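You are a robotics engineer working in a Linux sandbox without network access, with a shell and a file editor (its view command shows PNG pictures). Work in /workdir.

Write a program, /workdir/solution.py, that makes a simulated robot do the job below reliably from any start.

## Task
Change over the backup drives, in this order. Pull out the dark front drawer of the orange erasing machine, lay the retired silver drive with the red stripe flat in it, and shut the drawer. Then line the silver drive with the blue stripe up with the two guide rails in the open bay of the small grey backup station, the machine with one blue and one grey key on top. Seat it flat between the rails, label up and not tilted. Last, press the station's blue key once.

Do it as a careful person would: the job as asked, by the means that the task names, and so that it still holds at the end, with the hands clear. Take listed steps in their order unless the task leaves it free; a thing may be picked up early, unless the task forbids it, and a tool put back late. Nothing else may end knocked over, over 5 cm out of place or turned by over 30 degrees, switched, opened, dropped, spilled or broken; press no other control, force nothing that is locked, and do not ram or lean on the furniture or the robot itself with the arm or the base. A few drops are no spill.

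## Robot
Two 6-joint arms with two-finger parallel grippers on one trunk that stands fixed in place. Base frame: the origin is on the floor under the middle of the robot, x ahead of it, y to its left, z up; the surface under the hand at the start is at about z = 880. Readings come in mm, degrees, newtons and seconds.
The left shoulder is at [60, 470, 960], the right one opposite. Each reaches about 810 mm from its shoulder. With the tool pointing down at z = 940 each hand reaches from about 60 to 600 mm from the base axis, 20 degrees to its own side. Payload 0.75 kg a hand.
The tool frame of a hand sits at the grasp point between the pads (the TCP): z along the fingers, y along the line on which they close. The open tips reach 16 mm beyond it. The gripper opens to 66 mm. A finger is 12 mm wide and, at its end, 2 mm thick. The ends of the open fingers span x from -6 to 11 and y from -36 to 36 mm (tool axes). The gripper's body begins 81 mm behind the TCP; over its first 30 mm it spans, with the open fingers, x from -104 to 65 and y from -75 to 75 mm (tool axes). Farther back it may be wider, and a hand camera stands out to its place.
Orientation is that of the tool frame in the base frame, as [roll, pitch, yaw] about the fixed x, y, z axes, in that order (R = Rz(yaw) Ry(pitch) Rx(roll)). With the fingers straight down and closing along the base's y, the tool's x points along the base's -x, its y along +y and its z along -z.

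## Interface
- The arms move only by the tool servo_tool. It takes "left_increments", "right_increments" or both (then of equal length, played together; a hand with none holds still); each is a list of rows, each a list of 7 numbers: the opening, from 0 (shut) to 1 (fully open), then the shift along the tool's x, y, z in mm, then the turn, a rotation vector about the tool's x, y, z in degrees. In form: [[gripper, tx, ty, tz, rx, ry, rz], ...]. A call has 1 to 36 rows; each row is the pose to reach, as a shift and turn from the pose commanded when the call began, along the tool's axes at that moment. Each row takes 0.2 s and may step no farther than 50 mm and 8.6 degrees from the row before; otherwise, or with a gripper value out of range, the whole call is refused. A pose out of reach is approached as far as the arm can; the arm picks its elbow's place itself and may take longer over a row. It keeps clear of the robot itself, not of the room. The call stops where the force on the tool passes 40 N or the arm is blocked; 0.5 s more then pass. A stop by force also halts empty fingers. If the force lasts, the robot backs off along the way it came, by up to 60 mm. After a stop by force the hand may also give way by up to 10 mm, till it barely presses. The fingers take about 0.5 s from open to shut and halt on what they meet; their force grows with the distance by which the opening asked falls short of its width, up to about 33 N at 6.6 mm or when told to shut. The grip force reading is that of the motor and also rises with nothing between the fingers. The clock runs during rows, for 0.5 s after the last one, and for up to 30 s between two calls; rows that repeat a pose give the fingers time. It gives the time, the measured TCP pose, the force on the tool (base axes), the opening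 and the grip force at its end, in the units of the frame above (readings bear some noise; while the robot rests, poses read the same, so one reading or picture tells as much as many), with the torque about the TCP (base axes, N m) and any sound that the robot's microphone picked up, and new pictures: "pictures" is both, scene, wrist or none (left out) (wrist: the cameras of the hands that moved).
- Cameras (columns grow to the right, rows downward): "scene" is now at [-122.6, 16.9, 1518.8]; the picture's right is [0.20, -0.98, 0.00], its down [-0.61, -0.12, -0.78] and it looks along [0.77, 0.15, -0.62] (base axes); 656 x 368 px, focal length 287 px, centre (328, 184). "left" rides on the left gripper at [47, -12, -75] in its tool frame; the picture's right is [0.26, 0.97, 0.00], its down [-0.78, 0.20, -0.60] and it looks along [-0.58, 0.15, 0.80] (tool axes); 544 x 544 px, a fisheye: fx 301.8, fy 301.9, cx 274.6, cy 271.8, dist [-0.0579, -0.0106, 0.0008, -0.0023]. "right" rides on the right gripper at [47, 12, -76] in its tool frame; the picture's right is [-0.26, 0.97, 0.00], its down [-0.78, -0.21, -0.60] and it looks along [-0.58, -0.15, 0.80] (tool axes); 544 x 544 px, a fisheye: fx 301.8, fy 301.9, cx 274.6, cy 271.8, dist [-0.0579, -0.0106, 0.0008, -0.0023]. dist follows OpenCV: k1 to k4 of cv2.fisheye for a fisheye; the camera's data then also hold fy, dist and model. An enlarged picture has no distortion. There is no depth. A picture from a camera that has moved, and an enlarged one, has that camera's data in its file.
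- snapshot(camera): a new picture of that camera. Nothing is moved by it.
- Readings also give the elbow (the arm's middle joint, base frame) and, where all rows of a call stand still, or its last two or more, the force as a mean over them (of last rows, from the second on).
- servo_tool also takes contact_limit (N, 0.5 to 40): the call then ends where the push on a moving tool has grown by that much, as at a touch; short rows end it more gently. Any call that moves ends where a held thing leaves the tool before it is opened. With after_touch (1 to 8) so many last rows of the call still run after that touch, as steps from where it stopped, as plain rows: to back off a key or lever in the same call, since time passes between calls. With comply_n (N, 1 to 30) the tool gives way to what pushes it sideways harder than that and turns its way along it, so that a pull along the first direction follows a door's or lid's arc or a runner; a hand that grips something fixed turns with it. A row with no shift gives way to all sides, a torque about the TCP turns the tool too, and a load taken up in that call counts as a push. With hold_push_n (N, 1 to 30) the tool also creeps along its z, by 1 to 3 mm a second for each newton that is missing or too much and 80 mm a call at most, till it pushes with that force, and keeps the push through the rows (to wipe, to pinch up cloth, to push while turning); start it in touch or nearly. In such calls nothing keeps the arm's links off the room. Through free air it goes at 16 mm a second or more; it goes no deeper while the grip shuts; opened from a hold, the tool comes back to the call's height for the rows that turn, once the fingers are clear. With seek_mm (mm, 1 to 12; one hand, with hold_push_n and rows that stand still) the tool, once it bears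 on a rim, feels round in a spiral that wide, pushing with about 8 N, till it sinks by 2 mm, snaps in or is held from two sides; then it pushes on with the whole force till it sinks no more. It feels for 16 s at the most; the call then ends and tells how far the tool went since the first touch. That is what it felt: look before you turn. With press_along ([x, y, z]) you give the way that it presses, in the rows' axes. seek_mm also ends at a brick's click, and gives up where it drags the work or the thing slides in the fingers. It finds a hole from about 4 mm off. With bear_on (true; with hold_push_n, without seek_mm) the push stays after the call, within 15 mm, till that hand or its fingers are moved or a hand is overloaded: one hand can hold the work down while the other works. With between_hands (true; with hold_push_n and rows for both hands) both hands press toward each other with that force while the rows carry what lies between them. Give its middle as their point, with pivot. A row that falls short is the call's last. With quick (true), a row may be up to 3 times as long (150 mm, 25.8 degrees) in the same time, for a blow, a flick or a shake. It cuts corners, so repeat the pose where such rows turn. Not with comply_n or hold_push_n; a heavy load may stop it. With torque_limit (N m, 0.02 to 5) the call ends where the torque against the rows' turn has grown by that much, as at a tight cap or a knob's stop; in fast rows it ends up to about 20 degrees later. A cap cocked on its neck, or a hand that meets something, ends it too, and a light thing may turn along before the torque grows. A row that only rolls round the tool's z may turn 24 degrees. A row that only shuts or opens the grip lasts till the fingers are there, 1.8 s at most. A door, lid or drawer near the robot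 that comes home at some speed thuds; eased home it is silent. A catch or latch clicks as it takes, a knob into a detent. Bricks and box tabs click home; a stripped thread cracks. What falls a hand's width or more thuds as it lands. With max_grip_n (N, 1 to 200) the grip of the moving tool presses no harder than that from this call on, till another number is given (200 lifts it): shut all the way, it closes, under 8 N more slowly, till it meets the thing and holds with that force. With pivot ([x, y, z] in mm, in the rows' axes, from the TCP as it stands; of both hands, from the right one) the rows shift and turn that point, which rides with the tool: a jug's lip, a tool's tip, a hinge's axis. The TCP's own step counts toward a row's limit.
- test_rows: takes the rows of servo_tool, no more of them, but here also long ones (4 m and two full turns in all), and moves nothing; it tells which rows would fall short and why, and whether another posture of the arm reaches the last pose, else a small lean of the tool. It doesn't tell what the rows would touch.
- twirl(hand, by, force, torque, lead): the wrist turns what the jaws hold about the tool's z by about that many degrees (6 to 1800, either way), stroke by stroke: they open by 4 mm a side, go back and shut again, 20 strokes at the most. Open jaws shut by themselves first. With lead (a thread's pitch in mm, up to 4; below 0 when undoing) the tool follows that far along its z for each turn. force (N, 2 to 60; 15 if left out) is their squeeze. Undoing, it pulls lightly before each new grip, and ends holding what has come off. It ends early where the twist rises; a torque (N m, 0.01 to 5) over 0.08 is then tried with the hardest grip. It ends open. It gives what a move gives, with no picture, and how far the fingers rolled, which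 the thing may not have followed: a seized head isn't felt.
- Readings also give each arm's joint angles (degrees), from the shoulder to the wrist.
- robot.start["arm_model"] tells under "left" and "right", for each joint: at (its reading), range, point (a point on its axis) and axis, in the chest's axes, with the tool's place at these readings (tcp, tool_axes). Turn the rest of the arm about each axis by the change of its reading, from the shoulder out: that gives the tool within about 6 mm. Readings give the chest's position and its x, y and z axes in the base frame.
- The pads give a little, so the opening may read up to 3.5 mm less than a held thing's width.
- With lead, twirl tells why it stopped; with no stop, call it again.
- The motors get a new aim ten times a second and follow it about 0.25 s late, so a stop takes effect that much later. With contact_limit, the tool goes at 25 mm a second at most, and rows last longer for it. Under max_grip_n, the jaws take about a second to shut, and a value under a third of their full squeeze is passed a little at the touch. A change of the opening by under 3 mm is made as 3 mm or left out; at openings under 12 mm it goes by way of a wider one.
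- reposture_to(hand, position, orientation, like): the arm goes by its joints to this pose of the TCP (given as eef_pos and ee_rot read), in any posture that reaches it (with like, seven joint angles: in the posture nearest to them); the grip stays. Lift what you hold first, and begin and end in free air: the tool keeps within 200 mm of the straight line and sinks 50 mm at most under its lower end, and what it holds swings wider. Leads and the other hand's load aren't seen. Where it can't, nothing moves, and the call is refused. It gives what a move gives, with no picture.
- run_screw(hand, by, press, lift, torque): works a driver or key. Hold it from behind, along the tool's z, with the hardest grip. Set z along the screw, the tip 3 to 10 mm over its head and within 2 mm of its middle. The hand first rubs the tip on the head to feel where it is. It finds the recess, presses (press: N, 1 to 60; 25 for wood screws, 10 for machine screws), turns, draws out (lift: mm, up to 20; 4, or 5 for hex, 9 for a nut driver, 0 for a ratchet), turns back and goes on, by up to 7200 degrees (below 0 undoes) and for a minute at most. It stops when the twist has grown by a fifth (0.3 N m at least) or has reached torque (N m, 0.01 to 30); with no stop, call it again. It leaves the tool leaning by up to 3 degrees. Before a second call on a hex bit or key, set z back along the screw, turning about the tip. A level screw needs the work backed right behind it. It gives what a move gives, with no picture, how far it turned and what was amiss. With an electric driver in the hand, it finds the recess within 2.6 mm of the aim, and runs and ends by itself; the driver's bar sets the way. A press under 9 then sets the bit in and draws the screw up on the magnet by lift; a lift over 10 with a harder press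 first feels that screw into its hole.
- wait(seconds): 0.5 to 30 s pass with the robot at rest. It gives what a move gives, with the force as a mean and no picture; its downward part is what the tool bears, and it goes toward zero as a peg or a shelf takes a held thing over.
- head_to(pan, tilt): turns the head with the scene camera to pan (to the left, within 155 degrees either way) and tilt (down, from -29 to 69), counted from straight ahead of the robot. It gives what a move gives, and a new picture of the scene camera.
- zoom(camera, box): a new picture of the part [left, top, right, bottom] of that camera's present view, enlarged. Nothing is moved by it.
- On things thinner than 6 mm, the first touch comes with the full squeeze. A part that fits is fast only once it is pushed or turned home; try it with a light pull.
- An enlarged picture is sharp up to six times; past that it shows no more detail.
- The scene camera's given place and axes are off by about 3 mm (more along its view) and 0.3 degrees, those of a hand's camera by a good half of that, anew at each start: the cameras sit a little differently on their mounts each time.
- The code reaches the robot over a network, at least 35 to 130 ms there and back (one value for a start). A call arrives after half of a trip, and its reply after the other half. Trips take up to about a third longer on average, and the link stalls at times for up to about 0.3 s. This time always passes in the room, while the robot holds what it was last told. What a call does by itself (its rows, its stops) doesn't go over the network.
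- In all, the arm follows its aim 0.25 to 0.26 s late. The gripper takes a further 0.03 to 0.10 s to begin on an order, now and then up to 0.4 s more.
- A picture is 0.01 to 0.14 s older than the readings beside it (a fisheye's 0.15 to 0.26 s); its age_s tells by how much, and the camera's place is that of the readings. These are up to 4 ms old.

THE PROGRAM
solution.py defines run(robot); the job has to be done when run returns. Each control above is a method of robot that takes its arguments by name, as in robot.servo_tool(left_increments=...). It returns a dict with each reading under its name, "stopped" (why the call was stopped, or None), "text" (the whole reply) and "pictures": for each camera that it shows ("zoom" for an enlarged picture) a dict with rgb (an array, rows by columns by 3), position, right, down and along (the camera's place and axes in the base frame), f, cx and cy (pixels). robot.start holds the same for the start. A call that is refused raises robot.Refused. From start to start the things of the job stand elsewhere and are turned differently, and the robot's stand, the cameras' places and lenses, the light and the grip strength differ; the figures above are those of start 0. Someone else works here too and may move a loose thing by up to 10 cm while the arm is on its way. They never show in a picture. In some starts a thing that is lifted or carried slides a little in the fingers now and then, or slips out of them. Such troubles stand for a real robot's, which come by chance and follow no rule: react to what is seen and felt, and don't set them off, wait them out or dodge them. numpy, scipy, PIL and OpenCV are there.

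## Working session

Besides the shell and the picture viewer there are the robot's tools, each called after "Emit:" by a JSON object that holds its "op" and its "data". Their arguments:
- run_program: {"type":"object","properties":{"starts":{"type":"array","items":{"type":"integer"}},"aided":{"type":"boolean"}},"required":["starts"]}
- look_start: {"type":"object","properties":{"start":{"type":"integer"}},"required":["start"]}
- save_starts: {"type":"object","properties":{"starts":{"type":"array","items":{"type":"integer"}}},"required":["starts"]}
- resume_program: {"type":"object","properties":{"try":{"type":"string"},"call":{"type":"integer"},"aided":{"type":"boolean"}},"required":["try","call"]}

Start 0 reads:
clock: 0.0
left_eef_pos: [324.5, 263.7, 1125.9]
left_ee_rot: [179.7, -0.5, 179.9]
left_wrist_force: [-0.3, -0.4, -0.3]
left_torque: [0.03, 0.02, 0.02]
left_finger_gap: 66.0
left_grip_force: 0.1
left_joint angles: [37.9, -2.9, 0.0, 80.7, 0.1, 102.8, 37.7]
left_elbow: [94.8, 443.0, 1263.1]
right_eef_pos: [380.2, -645.1, 1118.7]
right_ee_rot: [179.5, -1.2, 180.0]
right_wrist_force: [-0.8, 0.1, 1.2]
right_torque: [0.02, -0.05, 0.02]
right_finger_gap: 66.0
right_grip_force: 0.2
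right_joint angles: [-28.6, 3.1, 0.0, 75.0, -0.2, 103.3, -28.7]
right_elbow: [127.1, -505.9, 1256.0]
chest position: [-0.1, -0.1, 959.9]
chest axes: [[1.0, 0.0004, 0.0], [-0.0004, 1.0, 0.0], [0.0, 0.0, 1.0]]
head pan, tilt: [11.4, 38.4]
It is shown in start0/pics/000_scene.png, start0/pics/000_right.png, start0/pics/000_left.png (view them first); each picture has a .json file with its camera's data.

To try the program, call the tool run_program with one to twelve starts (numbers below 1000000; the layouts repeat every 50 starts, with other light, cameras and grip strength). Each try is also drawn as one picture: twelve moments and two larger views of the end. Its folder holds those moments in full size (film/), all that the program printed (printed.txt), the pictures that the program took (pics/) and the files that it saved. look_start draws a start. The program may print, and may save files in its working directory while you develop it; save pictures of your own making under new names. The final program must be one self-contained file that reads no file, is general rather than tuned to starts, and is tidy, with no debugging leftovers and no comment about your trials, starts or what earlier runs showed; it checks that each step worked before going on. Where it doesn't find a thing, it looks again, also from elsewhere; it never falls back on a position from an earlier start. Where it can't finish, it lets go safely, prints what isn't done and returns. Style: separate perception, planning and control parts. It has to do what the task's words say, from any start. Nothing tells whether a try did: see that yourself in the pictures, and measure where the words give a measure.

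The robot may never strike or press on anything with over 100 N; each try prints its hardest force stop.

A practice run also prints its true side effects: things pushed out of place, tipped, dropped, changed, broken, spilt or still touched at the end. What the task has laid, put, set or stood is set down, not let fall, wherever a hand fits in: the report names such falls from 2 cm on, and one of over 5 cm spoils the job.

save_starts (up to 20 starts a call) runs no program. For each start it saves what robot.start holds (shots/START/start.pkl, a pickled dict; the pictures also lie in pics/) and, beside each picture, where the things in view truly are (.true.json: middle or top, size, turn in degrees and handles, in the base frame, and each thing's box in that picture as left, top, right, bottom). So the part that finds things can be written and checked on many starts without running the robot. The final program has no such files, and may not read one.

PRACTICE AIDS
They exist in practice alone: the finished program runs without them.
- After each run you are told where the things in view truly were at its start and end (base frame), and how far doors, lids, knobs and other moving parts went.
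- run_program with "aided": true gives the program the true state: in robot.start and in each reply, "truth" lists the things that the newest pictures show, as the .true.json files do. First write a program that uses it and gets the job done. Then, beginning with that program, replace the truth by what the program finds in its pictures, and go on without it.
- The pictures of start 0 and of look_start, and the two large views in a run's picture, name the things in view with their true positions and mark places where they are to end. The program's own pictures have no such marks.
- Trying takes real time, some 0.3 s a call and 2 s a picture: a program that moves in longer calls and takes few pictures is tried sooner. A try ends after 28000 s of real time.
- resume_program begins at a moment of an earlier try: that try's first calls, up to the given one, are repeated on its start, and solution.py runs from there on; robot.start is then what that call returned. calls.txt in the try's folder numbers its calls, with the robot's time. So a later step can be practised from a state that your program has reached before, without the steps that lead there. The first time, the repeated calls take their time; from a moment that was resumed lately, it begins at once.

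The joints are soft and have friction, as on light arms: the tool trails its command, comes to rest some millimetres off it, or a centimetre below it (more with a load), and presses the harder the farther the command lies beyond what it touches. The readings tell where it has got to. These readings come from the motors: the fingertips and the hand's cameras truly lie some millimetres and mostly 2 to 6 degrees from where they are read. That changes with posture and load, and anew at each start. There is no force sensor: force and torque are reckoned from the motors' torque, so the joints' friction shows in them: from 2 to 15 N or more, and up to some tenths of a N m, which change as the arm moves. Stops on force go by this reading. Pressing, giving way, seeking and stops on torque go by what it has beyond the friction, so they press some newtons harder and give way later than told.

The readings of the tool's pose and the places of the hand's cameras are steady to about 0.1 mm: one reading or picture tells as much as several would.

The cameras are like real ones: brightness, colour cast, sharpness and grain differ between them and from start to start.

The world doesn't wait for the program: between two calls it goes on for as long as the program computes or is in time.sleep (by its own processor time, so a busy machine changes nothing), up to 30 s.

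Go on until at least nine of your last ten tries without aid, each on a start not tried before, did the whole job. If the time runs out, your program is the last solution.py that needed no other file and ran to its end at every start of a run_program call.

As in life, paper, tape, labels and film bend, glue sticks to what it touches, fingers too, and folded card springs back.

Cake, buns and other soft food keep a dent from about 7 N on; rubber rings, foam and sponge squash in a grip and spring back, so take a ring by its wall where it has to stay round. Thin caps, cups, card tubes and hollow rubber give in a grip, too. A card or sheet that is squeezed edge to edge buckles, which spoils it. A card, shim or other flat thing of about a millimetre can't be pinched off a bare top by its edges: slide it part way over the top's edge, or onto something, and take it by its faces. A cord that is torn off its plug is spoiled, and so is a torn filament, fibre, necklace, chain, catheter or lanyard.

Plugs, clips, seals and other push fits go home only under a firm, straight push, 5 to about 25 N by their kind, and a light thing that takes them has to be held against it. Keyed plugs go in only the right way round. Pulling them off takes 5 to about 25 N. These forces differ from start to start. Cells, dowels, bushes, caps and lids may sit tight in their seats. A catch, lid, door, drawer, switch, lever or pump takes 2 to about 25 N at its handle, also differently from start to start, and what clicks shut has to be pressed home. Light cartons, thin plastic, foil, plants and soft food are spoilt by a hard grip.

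```bash
cd /workdir; ls -laR . | head -50; cat start0/pics/*.json; nproc; free -g; python3 -V; pip list 2>/dev/null
```

```text
.:
total 16
drwxr-xr-x  4 agent agent 4096 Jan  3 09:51 .
drwxr-xr-x 22 root  root  4096 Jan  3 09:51 ..
drwxr-xr-x  2 agent agent 4096 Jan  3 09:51 pics
drwxr-xr-x  3 agent agent 4096 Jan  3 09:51 start0

./pics:
total 8
drwxr-xr-x 2 agent agent 4096 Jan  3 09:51 .
drwxr-xr-x 4 agent agent 4096 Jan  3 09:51 ..

./start0:
total 12
drwxr-xr-x 3 agent agent 4096 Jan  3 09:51 .
drwxr-xr-x 4 agent agent 4096 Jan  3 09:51 ..
drwxr-xr-x 2 agent agent 4096 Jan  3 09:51 pics

./start0/pics:
total 1160
drwxr-xr-x 2 agent agent   4096 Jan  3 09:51 .
drwxr-xr-x 3 agent agent   4096 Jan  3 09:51 ..
-rw-r--r-- 1 agent agent    273 Jan  1  1970 000_left.json
-rw-r--r-- 1 agent agent 393488 Jan  1  1970 000_left.png
-rw-r--r-- 1 agent agent    275 Jan  1  1970 000_right.json
-rw-r--r-- 1 agent agent 408756 Jan  1  1970 000_right.png
-rw-r--r-- 1 agent agent    195 Jan  1  1970 000_scene.json
-rw-r--r-- 1 agent agent 359960 Jan  1  1970 000_scene.png
{"position": [278.2, 251.6, 1202.2], "right": [-0.2548, 0.967, 0.0073], "down": [0.7808, 0.2013, 0.5915], "along": [0.5706, 0.1564, -0.8062], "f": 301.8, "cx": 274.6, "cy": 271.8, "fy": 301.9, "dist": [-0.0579, -0.0106, 0.0008, -0.0023], "model": "fisheye", "age_s": 0.175}{"position": [334.0, -633.6, 1195.1], "right": [0.2546, 0.967, 0.0032], "down": [0.7882, -0.2095, 0.5786], "along": [0.5602, -0.1449, -0.8156], "f": 301.8, "cx": 274.6, "cy": 271.8, "fy": 301.9, "dist": [-0.0579, -0.0106, 0.0008, -0.0023], "model": "fisheye", "age_s": 0.197}{"position": [-122.6, 16.9, 1518.8], "right": [0.1976, -0.9803, 0.0], "down": [-0.6083, -0.1226, -0.7842], "along": [0.7687, 0.155, -0.6205], "f": 287.4, "cx": 328.0, "cy": 184.0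, "age_s": 0.104}2
               total        used        free      shared  buff/cache   available
Mem:               3           0           3           0           0           3
Swap:              0           0           0
Python 3.13.15
```

View /workdir/start0/pics/000_scene.png

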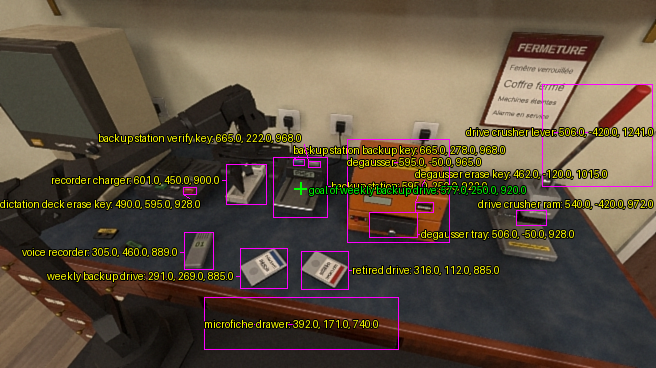

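View /workdir/start0/pics/000_left.png

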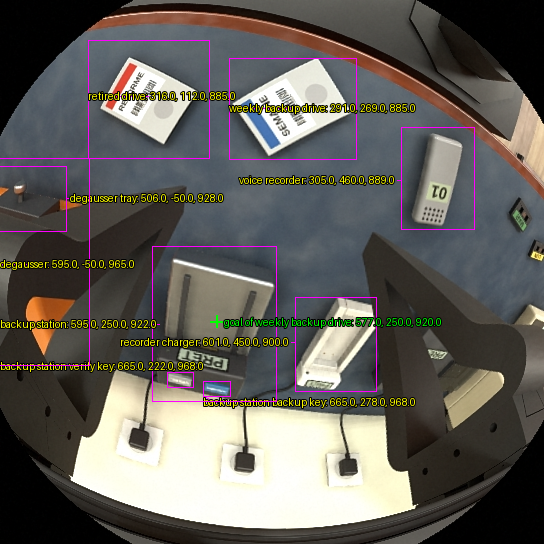

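View /workdir/start0/pics/000_right.png

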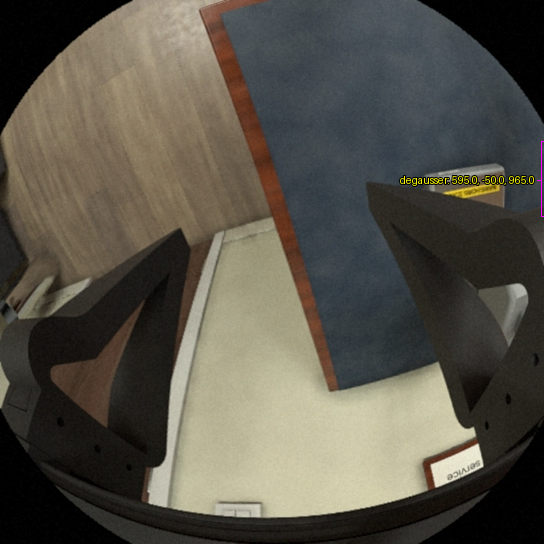

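Emit:
{"op": "save_starts", "data": {"starts": [0,1,2,3,4,5,6,7,8,9,10,11,12,13,14,15,16,17,18,19]}}

```text
shots/0: start.pkl, pics/000_scene.true.json, pics/000_right.true.json, pics/000_left.true.json
shots/1: start.pkl, pics/000_scene.true.json, pics/000_right.true.json, pics/000_left.true.json
shots/2: start.pkl, pics/000_scene.true.json, pics/000_right.true.json, pics/000_left.true.json
shots/3: start.pkl, pics/000_scene.true.json, pics/000_right.true.json, pics/000_left.true.json
shots/4: start.pkl, pics/000_scene.true.json, pics/000_right.true.json, pics/000_left.true.json
shots/5: start.pkl, pics/000_scene.true.json, pics/000_right.true.json, pics/000_left.true.json
shots/6: start.pkl, pics/000_scene.true.json, pics/000_right.true.json, pics/000_left.true.json
shots/7: start.pkl, pics/000_scene.true.json, pics/000_right.true.json, pics/000_left.true.json
shots/8: start.pkl, pics/000_scene.true.json, pics/000_right.true.json, pics/000_left.true.json
shots/9: start.pkl, pics/000_scene.true.json, pics/000_right.true.json, pics/000_left.true.json
shots/10: start.pkl, pics/000_scene.true.json, pics/000_right.true.json, pics/000_left.true.json
shots/11: start.pkl, pics/000_scene.true.json, pics/000_right.true.json, pics/000_left.true.json
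shots/12: start.pkl, pics/000_scene.true.json, pics/000_right.true.json, pics/000_left.true.json
shots/13: start.pkl, pics/000_scene.true.json, pics/000_right.true.json, pics/000_left.true.json
shots/14: start.pkl, pics/000_scene.true.json, pics/000_right.true.json, pics/000_left.true.json
shots/15: start.pkl, pics/000_scene.true.json, pics/000_right.true.json, pics/000_left.true.json
shots/16: start.pkl, pics/000_scene.true.json, pics/000_right.true.json, pics/000_left.true.json
shots/17: start.pkl, pics/000_scene.true.json, pics/000_right.true.json, pics/000_left.true.json
shots/18: start.pkl, pics/000_scene.true.json, pics/000_right.true.json, pics/000_left.true.json
shots/19: start.pkl, pics/000_scene.true.json, pics/000_right.true.json, pics/000_left.true.json
```

```bash
cd /workdir; ls -R shots | head -40; python3 -c "import numpy, scipy, cv2, PIL; print(numpy.__version__, scipy.__version__, cv2.__version__, PIL.__version__)"
```

```text
shots:
0
1
10
11
12
13
14
15
16
17
18
19
2
3
4
5
6
7
8
9

shots/0:
pics
start.pkl

shots/0/pics:
000_left.json
000_left.png
000_left.true.json
000_right.json
000_right.png
000_right.true.json
000_scene.json
000_scene.png
000_scene.true.json

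shots/1:
pics
start.pkl
2.3.5 1.16.1 4.12.0 12.3.0
```

```bash
cd /workdir; cat shots/0/pics/000_scene.true.json; echo; python3 -c "
import pickle
d=pickle.load(open('shots/0/start.pkl','rb'))
for k,v in d.items():
    if k=='pictures':
        for c,p in v.items(): print(c,{a:(b.shape if hasattr(b,'shape') else b) for a,b in p.items()})
    else: print(k,':',v)
"
```

```text
{"time_s": 0.0, "things": [{"name": "degausser tray", "centre": [506.0, -50.0, 928.0], "handles": [[429.0, -50.0, 936.0]], "moves": "slides", "axis": [-1.0, 0.0, 0.0], "now": 0.0, "shut_open": [0.0, 145.0], "box": [369, 212, 417, 237]}, {"name": "retired drive", "centre": [316.0, 112.0, 885.0], "size": [70.0, 100.0, 10.0], "yaw": 160.0, "tilt": 0, "foot_top_z": [880.0, 889.0], "box": [301, 251, 348, 289]}, {"name": "weekly backup drive", "centre": [291.0, 269.0, 885.0], "size": [70.0, 100.0, 10.0], "yaw": -131.0, "tilt": 0, "foot_top_z": [880.0, 889.0], "box": [240, 248, 287, 288]}, {"name": "backup station bay", "top": [577.0, 250.0, 920.0], "size": [74.0, 102.0], "yaw": -90.0}, {"name": "backup station backup key", "centre": [665.0, 278.0, 968.0], "handles": [[665.0, 278.0, 970.0]], "moves": "slides", "axis": [0.0, 0.0, -1.0], "now": -0.0, "shut_open": [0.0, 2.0], "box": [293, 159, 304, 165]}, {"name": "drive crusher lever", "centre": [506.0, -420.0, 1241.0], "handles": [[483.0, -420.0, 1305.0]], "moves": "turns", "axis": [0.0, -1.0, 0.0], "pivot": [570.0, -420.0, 1066.0], "now": -0.0, "shut_open": [0.0, 52.0], "box": [542, 84, 652, 186]}, {"name": "voice recorder", "centre": [305.0, 460.0, 889.0], "size": [46.0, 115.0, 18.0], "yaw": -76.0, "tilt": 0, "foot_top_z": [880.0, 898.0], "box": [184, 232, 213, 269]}, {"name": "drive crusher ram", "centre": [540.0, -420.0, 972.0], "moves": "slides", "axis":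 [0.0, 0.0, -1.0], "now": 0.0, "shut_open": [0.0, 30.0], "box": [516, 210, 546, 225]}, {"name": "backup station", "centre": [595.0, 250.0, 922.0], "size": [130.0, 210.0, 85.0], "yaw": -90.0, "tilt": 0, "foot_top_z": [880.0, 965.0], "box": [273, 157, 327, 217]}, {"name": "backup station verify key", "centre": [665.0, 222.0, 968.0], "handles": [[665.0, 222.0, 970.0]], "moves": "slides", "axis": [0.0, 0.0, -1.0], "now": -0.0, "shut_open": [0.0, 2.0], "box": [308, 161, 320, 167]}, {"name": "microfiche drawer", "centre": [392.0, 171.0, 740.0], "handles": [[198.0, 171.0, 752.0]], "moves": "slides", "axis": [-1.0, 0.0, 0.0], "now": 0.0, "shut_open": [0.0, 343.0], "box": [204, 297, 398, 349]}, {"name": "recorder charger", "centre": [601.0, 450.0, 900.0], "size": [74.0, 178.0, 40.0], "yaw": -90.0, "tilt": 0, "foot_top_z": [880.0, 920.0], "box": [226, 164, 266, 204]}, {"name": "degausser erase key", "centre": [462.0, -120.0, 1015.0], "handles": [[460.0, -120.0, 1015.0]], "moves": "slides", "axis": [1.0, 0.0, 0.0], "now": -0.0, "shut_open": [0.0, 2.0], "box": [415, 202, 433, 212]}, {"name": "dictation deck erase key", "centre": [490.0, 595.0, 928.0], "handles": [[490.0, 595.0, 930.0]], "moves": "slides", "axis": [0.0, 0.0, -1.0], "now": -0.0, "shut_open": [0.0, 2.0], "box": [183, 187, 196, 194]}, {"name": "degausser", "centre": [595.0, -50.0, 965.0], "size": [250.0, 260.0, 170.0], "yaw": -90.0, "tilt": 0, "foot_top_z": [880.0, 1050.0], "box": [347, 139, 449, 242]}]}
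stopped : None
text : clock: 0.0
left_eef_pos: [324.5, 263.7, 1125.9]
left_ee_rot: [179.7, -0.5, 179.9]
left_wrist_force: [-0.3, -0.4, -0.3]
left_torque: [0.03, 0.02, 0.02]
left_finger_gap: 66.0
left_grip_force: 0.1
left_joint angles: [37.9, -2.9, 0.0, 80.7, 0.1, 102.8, 37.7]
left_elbow: [94.8, 443.0, 1263.1]
right_eef_pos: [380.2, -645.1, 1118.7]
right_ee_rot: [179.5, -1.2, 180.0]
right_wrist_force: [-0.8, 0.1, 1.2]
right_torque: [0.02, -0.05, 0.02]
right_finger_gap: 66.0
right_grip_force: 0.2
right_joint angles: [-28.6, 3.1, 0.0, 75.0, -0.2, 103.3, -28.7]
right_elbow: [127.1, -505.9, 1256.0]
chest position: [-0.1, -0.1, 959.9]
chest axes: [[1.0, 0.0004, 0.0], [-0.0004, 1.0, 0.0], [0.0, 0.0, 1.0]]
head pan, tilt: [11.4, 38.4]
clock : 0.0
left_eef_pos : [324.5, 263.7, 1125.9]
left_ee_rot : [179.7, -0.5, 179.9]
left_wrist_force : [-0.3, -0.4, -0.3]
left_torque : [0.03, 0.02, 0.02]
left_finger_gap : 66.0
left_grip_force : 0.1
left_joint angles : [37.9, -2.9, 0.0, 80.7, 0.1, 102.8, 37.7]
left_elbow : [94.8, 443.0, 1263.1]
right_eef_pos : [380.2, -645.1, 1118.7]
right_ee_rot : [179.5, -1.2, 180.0]
right_wrist_force : [-0.8, 0.1, 1.2]
right_torque : [0.02, -0.05, 0.02]
right_finger_gap : 66.0
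right_grip_force : 0.2
right_joint angles : [-28.6, 3.1, 0.0, 75.0, -0.2, 103.3, -28.7]
right_elbow : [127.1, -505.9, 1256.0]
chest position : [-0.1, -0.1, 959.9]
chest axes : [[1.0, 0.0004, 0.0], [-0.0004, 1.0, 0.0], [0.0, 0.0, 1.0]]
head pan, tilt : [11.4, 38.4]
scene {'position': (3,), 'right': (3,), 'down': (3,), 'along': (3,), 'f': 287.4, 'cx': 328.0, 'cy': 184.0, 'age_s': 0.104, 'rgb': (368, 656, 3)}
right {'position': (3,), 'right': (3,), 'down': (3,), 'along': (3,), 'f': 301.8, 'cx': 274.6, 'cy': 271.8, 'fy': 301.9, 'dist': (4,), 'model': 'fisheye', 'age_s': 0.197, 'rgb': (544, 544, 3)}
left {'position': (3,), 'right': (3,), 'down': (3,), 'along': (3,), 'f': 301.8, 'cx': 274.6, 'cy': 271.8, 'fy': 301.9, 'dist': (4,), 'model': 'fisheye', 'age_s': 0.175, 'rgb': (544, 544, 3)}
arm_model : {'left': {'at': [37.92, -2.87, 0.0, 80.72, 0.1, 102.78, 37.73], 'range': [[-175.0, 175.0], [-104.0, 70.0], [0.0, 0.0], [2.0, 178.0], [-175.0, 175.0], [-105.0, 126.0], [-175.0, 175.0]], 'point': [[60.0, 470.0, -48.0], [60.0, 470.0, 0.0], [60.0, 470.0, 0.0], [95.0, 442.7, 302.6], [249.3, 322.5, 344.7], [326.4, 262.4, 365.8], [325.4, 263.0, 261.0]], 'axis': [[0.0, 0.0, -1.0], [0.6146, 0.7888, 0.0], [0.0, 0.0, 0.0], [0.6146, 0.7888, 0.0], [-0.7712, 0.6008, -0.2105], [0.6149, 0.7886, -0.0017], [0.0096, -0.0054, 0.9999]], 'slides': [False, False, False, False, False, False, False], 'tcp': [324.6, 263.5, 166.0], 'tool_axes': [[-1.0, 0.0029, 0.0088], [0.0029, 1.0, 0.0054], [-0.0088, 0.0054, -0.9999]]}, 'right': {'at': [-28.6, 3.13, 0.0, 74.96, -0.17, 103.28, -28.66], 'range': [[-175.0, 175.0], [-104.0, 70.0], [0.0, 0.0], [2.0, 178.0], [-175.0, 175.0], [-105.0, 126.0], [-175.0, 175.0]], 'point': [[60.0, -470.0, -48.1], [60.0, -470.0, 0.0], [60.0, -470.0, 0.0], [126.6, -506.3, 296.3], [298.4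, -600.0, 337.6], [384.3, -646.8, 358.2], [382.0, -645.9, 253.5]], 'axis': [[0.0, 0.0, 1.0], [0.4787, 0.878, 0.0], [0.0, 0.0, 0.0], [0.4787, 0.878, 0.0], [0.8591, -0.4684, 0.2064], [0.4792, 0.8777, -0.0029], [-0.0224, 0.0089, -0.9997]], 'slides': [False, False, False, False, False, False, False], 'tcp': [379.9, -645.0, 158.5], 'tool_axes': [[-0.9998, 0.0002, 0.0216], [0.0004, 1.0, 0.0089], [-0.0216, 0.0089, -0.9997]]}}
```

```bash
cd /workdir; mkdir -p tmp; python3 -c "
from PIL import Image
for k in range(2):
    W=Image.new('RGB',(656*3,368*3))
    for i in range(9):
        W.paste(Image.open(f'shots/{k*9+i}/pics/000_scene.png'),(656*(i%3),368*(i//3)))
    W.save(f'tmp/m{k}.png')
"
```

```text
(no output)
```

View /workdir/tmp/m0.png

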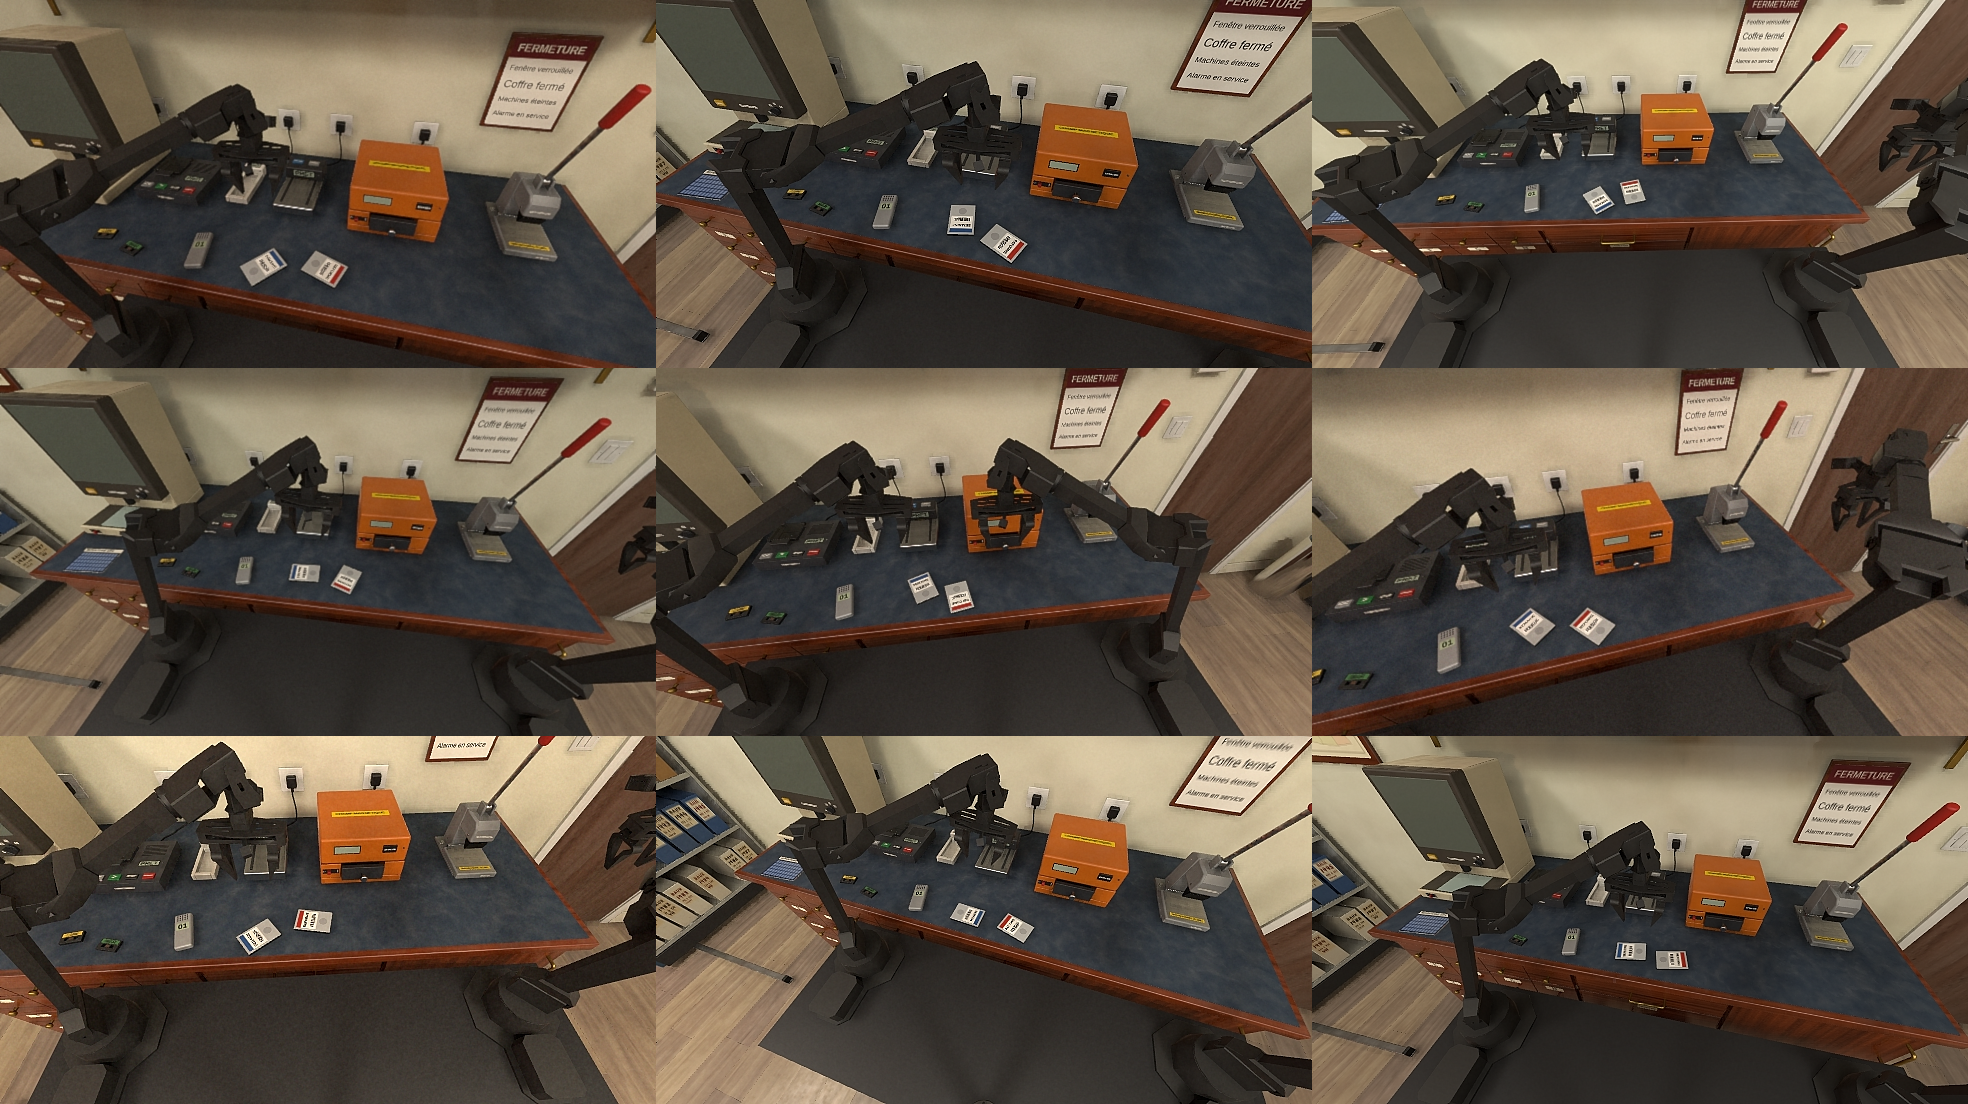

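```bash
cd /workdir; cat > tab.py <<'E'
import json,pickle,sys,os
for s in sorted(int(x) for x in os.listdir('shots')):
    T={}
    for c in ['scene','left','right']:
        for t in json.load(open(f'shots/{s}/pics/000_{c}.true.json'))['things']: T[t['name']]=t
    d=pickle.load(open(f'shots/{s}/start.pkl','rb'))
    def f(n):
        t=T.get(n)
        if not t: return 'none'
        return f"{[int(v) for v in t.get('centre',t.get('top'))]} {t.get('yaw','')}"
    print(s,'R',f('retired drive'),'B',f('weekly backup drive'),'bay',f('backup station bay'),'deg',f('degausser'),'h',T['degausser tray']['handles'], T['retired drive']['size'], 'mf',T.get('microfiche drawer',{}).get('handles'))
    print('     L',d['left_eef_pos'],'R',d['right_eef_pos'],'chest',d['chest position'],d['head pan, tilt'],d['pictures']['scene']['position'],d['pictures']['scene']['f'])
E
python3 tab.py
```

```text
0 R [316, 112, 885] 160.0 B [291, 269, 885] -131.0 bay [577, 250, 920] -90.0 deg [595, -50, 965] -90.0 h [[429.0, -50.0, 936.0]] [70.0, 100.0, 10.0] mf [[198.0, 171.0, 752.0]]
     L [324.5, 263.7, 1125.9] R [380.2, -645.1, 1118.7] chest [-0.1, -0.1, 959.9] [11.4, 38.4] [-122.6   16.9 1518.8] 287.4
1 R [281, 69, 885] 154.0 B [328, 194, 885] 102.0 bay [577, 200, 920] -90.0 deg [595, -100, 965] -90.0 h [[429.0, -100.0, 936.0]] [70.0, 100.0, 10.0] mf [[198.0, 120.0, 752.0]]
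     L [259.0, 131.0, 1124.4] R [279.6, -625.5, 1116.1] chest [-0.1, -0.1, 959.9] [13.3, 44.9] [-127.8   18.7 1509.1] 283.3
2 R [377, 14, 885] -76.0 B [343, 132, 885] 124.0 bay [627, 150, 920] -90.0 deg none h [[479.0, -150.0, 936.0]] [70.0, 100.0, 10.0] mf [[248.0, 70.0, 752.0]]
     L [312.5, 168.1, 1125.1] R [258.4, -651.4, 1117.0] chest [0.0, 0.1, 960.0] [-1.4, 48.6] [-128.7   -1.9 1504.1] 224.5
3 R [313, 0, 885] 69.0 B [321, 147, 885] 3.0 bay [577, 150, 920] -90.0 deg [595, -150, 965] -90.0 h [[429.0, -150.0, 936.0]] [70.0, 100.0, 10.0] mf [[198.0, 70.0, 752.0]]
     L [273.0, 97.1, 1124.7] R [258.0, -651.5, 1114.4] chest [-0.1, -0.1, 960.0] [7.3, 47.8] [-128.6   10.  1505.1] 220.1
4 R [283, 19, 885] 101.0 B [330, 130, 885] -68.0 bay [577, 150, 920] -90.0 deg [595, -150, 965] -90.0 h [[429.0, -150.0, 936.0]] [70.0, 100.0, 10.0] mf [[198.0, 70.0, 752.0]]
     L [309.6, 173.0, 1124.5] R [272.8, -99.1, 1123.9] chest [0.0, -0.2, 960.0] [-6.5, 46.4] [-127.4   -9.1 1507. ] 239.3
5 R [284, 6, 885] -48.0 B [323, 162, 885] -48.0 bay [577, 150, 920] -90.0 deg none h [[429.0, -150.0, 936.0]] [70.0, 100.0, 10.0] mf [[198.0, 71.0, 752.0]]
     L [261.9, 125.7, 1125.3] R [260.0, -649.2, 1120.7] chest [0.0, -0.1, 959.9] [-14.5, 42.3] [-126.3  -20.9 1512.8] 268.5
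6 R [320, 4, 885] -11.0 B [278, 154, 885] 36.0 bay [577, 150, 920] -90.0 deg none h [[429.0, -150.0, 936.0]] [70.0, 100.0, 10.0] mf [[198.0, 71.0, 752.0]]
     L [269.9, 106.2, 1124.1] R [259.4, -650.8, 1123.7] chest [-0.3, 0.0, 960.0] [-3.5, 53.2] [-133.2   -4.6 1497.9] 268.2
7 R [287, 52, 885] -18.0 B [288, 217, 885] 177.0 bay [577, 200, 920] -90.0 deg [595, -100, 965] -90.0 h [[429.0, -100.0, 936.0]] [70.0, 100.0, 10.0] mf [[198.0, 120.0, 752.0]]
     L [308.7, 174.9, 1124.9] R [279.3, -625.1, 1115.4] chest [-0.0, 0.2, 959.8] [18.2, 54.1] [-137.6   22.8 1496.8] 225.8
8 R [349, 8, 885] -168.0 B [357, 146, 885] 9.0 bay [627, 150, 920] -90.0 deg none h [[479.0, -150.0, 936.0]] [70.0, 100.0, 10.0] mf [[248.0, 71.0, 752.0]]
     L [273.7, 96.0, 1125.3] R [259.5, -650.6, 1117.9] chest [-0.0, 0.1, 960.1] [11.8, 44.0] [-126.6   16.7 1510.5] 234.8
9 R [309, 24, 885] 179.0 B [321, 144, 885] -115.0 bay [577, 150, 920] -90.0 deg none h [[429.0, -150.0, 936.0]] [70.0, 100.0, 10.0] mf [[198.0, 70.0, 752.0]]
     L [260.8, 128.0, 1152.1] R [259.6, -649.7, 1117.9] chest [0.0, -0.2, 959.9] [-13.5, 52.8] [-134.7  -17.4 1498.4] 253.1
10 R [305, 12, 885] -33.0 B [319, 162, 885] 90.0 bay [577, 150, 920] -90.0 deg [595, -150, 965] -90.0 h [[429.0, -150.0, 936.0]] [70.0, 100.0, 10.0] mf [[198.0, 70.0, 752.0]]
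     L [270.2, 106.5, 1123.8] R [260.6, -649.0, 1117.3] chest [0.2, 0.1, 960.1] [-12.2, 50.9] [-132.6  -16.2 1500.9] 275.5
11 R [291, 86, 885] -98.0 B [301, 212, 885] 114.0 bay [577, 200, 920] -90.0 deg [595, -100, 965] -90.0 h [[429.0, -100.0, 936.0]] [70.0, 100.0, 10.0] mf [[198.0, 120.0, 752.0]]
     L [260.3, 128.6, 1124.5] R [281.3, -622.6, 1118.6] chest [0.0, -0.0, 960.0] [14.6, 41.0] [-125.4   21.3 1514.9] 283.9
12 R [334, 83, 885] -32.0 B [305, 216, 885] 132.0 bay [577, 200, 920] -90.0 deg none h [[429.0, -100.0, 936.0]] [70.0, 100.0, 10.0] mf [[198.0, 120.0, 752.0]]
     L [298.2, 191.6, 1162.2] R [281.5, -623.1, 1116.4] chest [0.1, -0.0, 960.1] [1.4, 49.7] [-129.8    1.9 1502.5] 271.3
13 R [304, 116, 885] -67.0 B [317, 241, 885] 136.0 bay [577, 250, 920] -90.0 deg [595, -50, 965] -90.0 h [[429.0, -50.0, 936.0]] [70.0, 100.0, 10.0] mf [[198.0, 170.0, 752.0]]
     L [296.1, 195.7, 1125.0] R [299.9, -470.4, 1157.3] chest [-0.0, -0.1, 959.9] [-4.8, 49.6] [-129.8   -6.5 1502.4] 264.5
14 R [333, 50, 885] -158.0 B [286, 219, 885] 23.0 bay [577, 200, 920] -90.0 deg [595, -100, 965] -90.0 h [[429.0, -100.0, 936.0]] [70.0, 100.0, 10.0] mf [[198.0, 120.0, 752.0]]
     L [286.2, 210.2, 1126.2] R [279.0, -81.9, 1124.4] chest [0.1, 0.1, 960.1] [-11.8, 49.9] [-131.6  -15.7 1502.3] 240.9
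15 R [323, 74, 885] -49.0 B [328, 205, 885] 128.0 bay [577, 200, 920] -90.0 deg none h [[429.0, -100.0, 936.0]] [70.0, 100.0, 10.0] mf [[198.0, 120.0, 752.0]]
     L [289.1, 205.5, 1125.9] R [280.5, -625.8, 1116.8] chest [0.1, -0.0, 959.9] [11.9, 52.5] [-134.    15.3 1498.7] 235.5
16 R [312, 24, 885] -124.0 B [309, 164, 885] 178.0 bay [577, 150, 920] -90.0 deg [595, -150, 965] -90.0 h [[429.0, -150.0, 936.0]] [70.0, 100.0, 10.0] mf [[198.0, 70.0, 752.0]]
     L [271.0, 102.9, 1124.2] R [262.3, -649.4, 1117.2] chest [-0.1, -0.1, 960.0] [11.4, 47.8] [-129.5   15.6 1505.2] 233.0
17 R [294, 135, 885] -119.0 B [333, 265, 885] -38.0 bay [577, 250, 920] -90.0 deg [595, -50, 965] -90.0 h [[429.0, -50.0, 936.0]] [70.0, 100.0, 10.0] mf [[198.0, 170.0, 752.0]]
     L [323.0, 266.5, 1126.1] R [300.2, -469.6, 1157.6] chest [-0.0, -0.3, 960.0] [23.8, 40.5] [-129.5   34.1 1515.7] 273.3
18 R [373, 104, 885] 99.0 B [355, 263, 885] -114.0 bay [627, 250, 920] -90.0 deg none h [[479.0, -50.0, 936.0]] [70.0, 100.0, 10.0] mf [[248.0, 170.0, 752.0]]
     L [282.1, 214.8, 1125.6] R [377.8, -655.9, 1114.1] chest [-0.0, -0.0, 960.1] [1.2, 38.4] [-121.     1.9 1518.7] 243.4
19 R [326, 31, 885] -65.0 B [306, 159, 885] -33.0 bay [577, 150, 920] -90.0 deg none h [[429.0, -150.0, 936.0]] [70.0, 100.0, 10.0] mf [[198.0, 70.0, 752.0]]
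     L [259.0, 130.1, 1123.6] R [258.5, -644.8, 1124.3] chest [-0.2, 0.1, 959.9] [-5.0, 45.5] [-126.4   -7.  1508.3] 296.9
```

Emit:
{"op": "look_start", "data": {"start": 4}}

```text
clock: 0.0
left_eef_pos: [309.6, 173.0, 1124.5]
left_ee_rot: [179.4, -0.5, 179.8]
left_wrist_force: [0.3, -1.3, 1.3]
left_torque: [0.0, 0.04, 0.03]
left_finger_gap: 66.0
left_grip_force: 0.1
left_joint angles: [49.9, 7.9, 0.0, 67.5, 0.0, 105.3, 49.7]
left_elbow: [125.0, 392.9, 1249.0]
right_eef_pos: [272.8, -99.1, 1123.9]
right_ee_rot: [-179.2, -0.4, -180.0]
right_wrist_force: [0.9, 0.6, 1.2]
right_torque: [0.01, 0.01, 0.02]
right_finger_gap: 66.0
right_grip_force: 0.1
right_joint angles: [60.1, 17.3, 0.0, 54.3, 0.0, 109.3, 60.1]
right_elbow: [133.0, -343.1, 1229.0]
chest position: [0.0, -0.2, 960.0]
chest axes: [[1.0, 0.0, 0.0], [0.0, 1.0, 0.0], [0.0, 0.0, 1.0]]
head pan, tilt: [-6.5, 46.4]
pictures: runs/002_start4/pics/000_scene.png, runs/002_start4/pics/000_right.png, runs/002_start4/pics/000_left.png
```

View /workdir/runs/002_start4/pics/000_right.png

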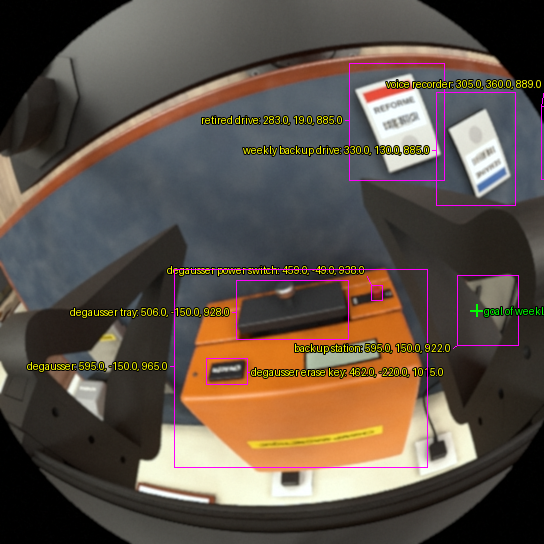

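View /workdir/shots/4/pics/000_left.png

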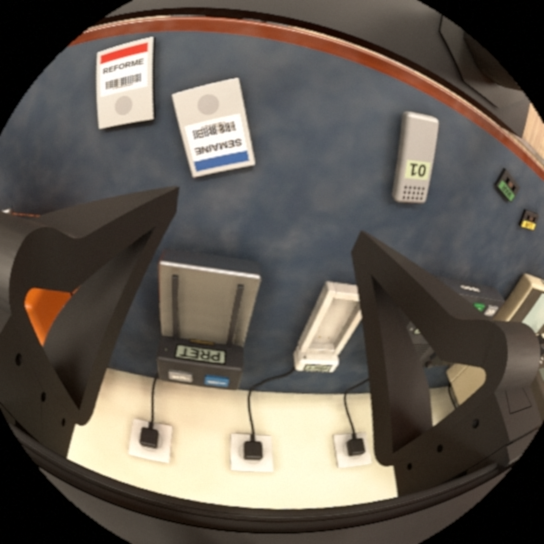

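```bash
cd /workdir; cat > solution.py <<'E'
import numpy as np, pickle
from scipy.spatial.transform import Rotation as Rot
def proj(p,X):
    d=np.array(X,float)-p['position']
    return np.array([p['cx']+p['f']*d@p['right']/(d@p['along']),p['cy']+p['f']*d@p['down']/(d@p['along'])])
def run(robot):
    s=robot.start
    p=s['pictures']['scene']
    def z(p,X,w):
        u,v=proj(p,X); h=w*368/656
        r=robot.zoom(camera='scene',box=[u-w/2,v-h/2,u+w/2,v+h/2])
        q=r['pictures']['zoom']; print(r['text']); print({k:(v.shape if k=='rgb' else v) for k,v in q.items()})
    z(p,[450,-50,936],110)
    z(p,[595,250,930],120)
    z(p,[300,190,885],130)
    r=robot.zoom(camera='left',box=[140,240,300,400]); print(r['text'],{k:(v.shape if k=='rgb' else v) for k,v in r['pictures']['zoom'].items()})
    r=robot.zoom(camera='left',box=[215,40,365,190])
    r=robot.head_to(pan=0,tilt=69); print(r['text'])
    r=robot.head_to(pan=60,tilt=60)
    r=robot.head_to(pan=150,tilt=69)
    r=robot.head_to(pan=10,tilt=50)
    r=robot.servo_tool(left_increments=[[1,0,0,10*i,0,0,0] for i in range(1,6)],pictures='both'); print(r['text']); print([k for k in r])
    r=robot.test_rows(left_increments=[[1,200,-200,100,0,0,0],[1,200,-200,180,0,-80,0]]); print(r)
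E
```

```text
(no output)
```

Emit:
{"op": "run_program", "data": {"starts": [0], "aided": true}}

```text
start 0: the program ran to its end; ended at 11 s after 11 calls; force stops 0; side effects: none; picture: runs/003_start0/film.png
truly, at the start (base frame, mm): degausser tray middle [506.0, -50.0, 928.0], slid to 0.0 (shut 0.0, open 145.0); retired drive middle [316.0, 112.0, 885.0], turned 160.0 degrees; weekly backup drive middle [291.0, 269.0, 885.0], turned -131.0 degrees; backup station bay top [577.0, 250.0, 920.0], turned -90.0 degrees; backup station backup key middle [665.0, 278.0, 968.0], slid to -0.0 (shut 0.0, open 2.0); drive crusher lever middle [506.0, -420.0, 1241.0], turned to -0.0 degrees (shut 0.0, open 52.0); voice recorder middle [305.0, 460.0, 889.0], turned -76.0 degrees; drive crusher ram middle [540.0, -420.0, 972.0], slid to 0.0 (shut 0.0, open 30.0); backup station middle [595.0, 250.0, 922.0], turned -90.0 degrees; backup station verify key middle [665.0, 222.0, 968.0], slid to -0.0 (shut 0.0, open 2.0); microfiche drawer middle [392.0, 171.0, 740.0], slid to 0.0 (shut 0.0, open 343.0); recorder charger middle [601.0, 450.0, 900.0], turned -90.0 degrees; degausser erase key middle [462.0, -120.0, 1015.0], slid to -0.0 (shut 0.0, open 2.0); dictation deck erase key middle [490.0, 595.0, 928.0], slid to -0.0 (shut 0.0, open 2.0); degausser middle [595.0, -50.0, 965.0], turned -90.0 degrees
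truly, at the end (base frame, mm): degausser tray middle [506.0, -50.0, 928.0], slid to 0.0 (shut 0.0, open 145.0); retired drive middle [316.0, 112.0, 885.0], turned 160.0 degrees; weekly backup drive middle [291.0, 269.0, 885.0], turned -131.0 degrees; backup station bay top [577.0, 250.0, 920.0], turned -90.0 degrees; backup station backup key middle [665.0, 278.0, 968.0], slid to -0.0 (shut 0.0, open 2.0); voice recorder middle [305.0, 460.0, 889.0], turned -76.0 degrees; drive crusher lever middle [506.0, -420.0, 1241.0], turned to -0.0 degrees (shut 0.0, open 52.0); drive crusher ram middle [540.0, -420.0, 972.0], slid to 0.0 (shut 0.0, open 30.0); backup station middle [595.0, 250.0, 922.0], turned -90.0 degrees; microfiche drawer middle [392.0, 171.0, 740.0], slid to 0.0 (shut 0.0, open 343.0); backup station verify key middle [665.0, 222.0, 968.0], slid to -0.0 (shut 0.0, open 2.0); recorder charger middle [601.0, 450.0, 900.0], turned -90.0 degrees; dictation deck erase key middle [490.0, 595.0, 928.0], slid to -0.0 (shut 0.0, open 2.0); degausser erase key middle [462.0, -120.0, 1015.0], slid to -0.0 (shut 0.0, open 2.0); degausser middle [595.0, -50.0, 965.0], turned -90.0 degrees; dictation cassette middle [275.0, 650.0, 884.0], turned -102.0 degrees
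truly, parts that move: degausser tray slides from 0 (shut) to 145 (open) mm: 0 at the start, 0 to 0 on the way, 0 at the end; backup station backup key slides from 0 (shut) to 2 (open) mm: -0 at the start, -0 to -0 on the way, -0 at the end; drive crusher lever turns from 0 (shut) to 52 (open) degrees: -0 at the start, -0 to -0 on the way, -0 at the end; drive crusher ram slides from 0 (shut) to 30 (open) mm: 0 at the start, 0 to 0 on the way, 0 at the end; backup station verify key slides from 0 (shut) to 2 (open) mm: -0 at the start, -0 to -0 on the way, -0 at the end; microfiche drawer slides from 0 (shut) to 343 (open) mm: 0 at the start, 0 to 0 on the way, 0 at the end; degausser erase key slides from 0 (shut) to 2 (open) mm: -0 at the start, -0 to -0 on the way, -0 at the end; dictation deck erase key slides from 0 (shut) to 2 (open) mm: -0 at the start, -0 to -0 on the way, -0 at the end
.0], 'now': 0.0, 'shut_open': [0.0, 145.0]}, {'name': 'retired drive', 'centre': [316.0, 112.0, 885.0], 'size': [70.0, 100.0, 10.0], 'yaw': 160.0, 'tilt': 0, 'foot_top_z': [880.0, 889.0]}, {'name': 'weekly backup drive', 'centre': [291.0, 269.0, 885.0], 'size': [70.0, 100.0, 10.0], 'yaw': -131.0, 'tilt': 0, 'foot_top_z': [880.0, 889.0]}, {'name': 'backup station bay', 'top': [577.0, 250.0, 920.0], 'size': [74.0, 102.0], 'yaw': -90.0}, {'name': 'backup station backup key', 'centre': [665.0, 278.0, 968.0], 'handles': [[665.0, 278.0, 970.0]], 'moves': 'slides', 'axis': [0.0, 0.0, -1.0], 'now': -0.0, 'shut_open': [0.0, 2.0]}, {'name': 'voice recorder', 'centre': [305.0, 460.0, 889.0], 'size': [46.0, 115.0, 18.0], 'yaw': -76.0, 'tilt': 0, 'foot_top_z': [880.0, 898.0]}, {'name': 'drive crusher lever', 'centre': [506.0, -420.0, 1241.0], 'handles': [[483.0, -420.0, 1305.0]], 'moves': 'turns',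 'axis': [0.0, -1.0, 0.0], 'pivot': [570.0, -420.0, 1066.0], 'now': -0.0, 'shut_open': [0.0, 52.0]}, {'name': 'drive crusher ram', 'centre': [540.0, -420.0, 972.0], 'moves': 'slides', 'axis': [0.0, 0.0, -1.0], 'now': 0.0, 'shut_open': [0.0, 30.0]}, {'name': 'backup station', 'centre': [595.0, 250.0, 922.0], 'size': [130.0, 210.0, 85.0], 'yaw': -90.0, 'tilt': 0, 'foot_top_z': [880.0, 965.0]}, {'name': 'microfiche drawer', 'centre': [392.0, 171.0, 740.0], 'handles': [[198.0, 171.0, 752.0]], 'moves': 'slides', 'axis': [-1.0, 0.0, 0.0], 'now': 0.0, 'shut_open': [0.0, 343.0]}, {'name': 'backup station verify key', 'centre': [665.0, 222.0, 968.0], 'handles': [[665.0, 222.0, 970.0]], 'moves': 'slides', 'axis': [0.0, 0.0, -1.0], 'now': -0.0, 'shut_open': [0.0, 2.0]}, {'name': 'recorder charger', 'centre': [601.0, 450.0, 900.0], 'size': [74.0, 178.0, 40.0], 'yaw': -90.0, 'tilt': 0, 'foot_top_z': [880.0, 920.0]}, {'name': 'dictation deck erase key', 'centre': [490.0, 595.0, 928.0], 'handles': [[490.0, 595.0, 930.0]], 'moves': 'slides', 'axis': [0.0, 0.0, -1.0], 'now': -0.0, 'shut_open': [0.0, 2.0]}, {'name': 'degausser erase key', 'centre': [462.0, -120.0, 1015.0], 'handles': [[460.0, -120.0, 1015.0]], 'moves': 'slides', 'axis': [1.0, 0.0, 0.0], 'now': -0.0, 'shut_open': [0.0, 2.0]}, {'name': 'degausser', 'centre': [595.0, -50.0, 965.0], 'size': [250.0, 260.0, 170.0], 'yaw': -90.0, 'tilt': 0, 'foot_top_z': [880.0, 1050.0]}, {'name': 'dictation cassette', 'centre': [275.0, 650.0, 884.0], 'size': [56.0, 34.0, 8.0], 'yaw': -102.0, 'tilt': 0, 'foot_top_z': [880.0, 888.0]}], 'pictures': {}}
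```

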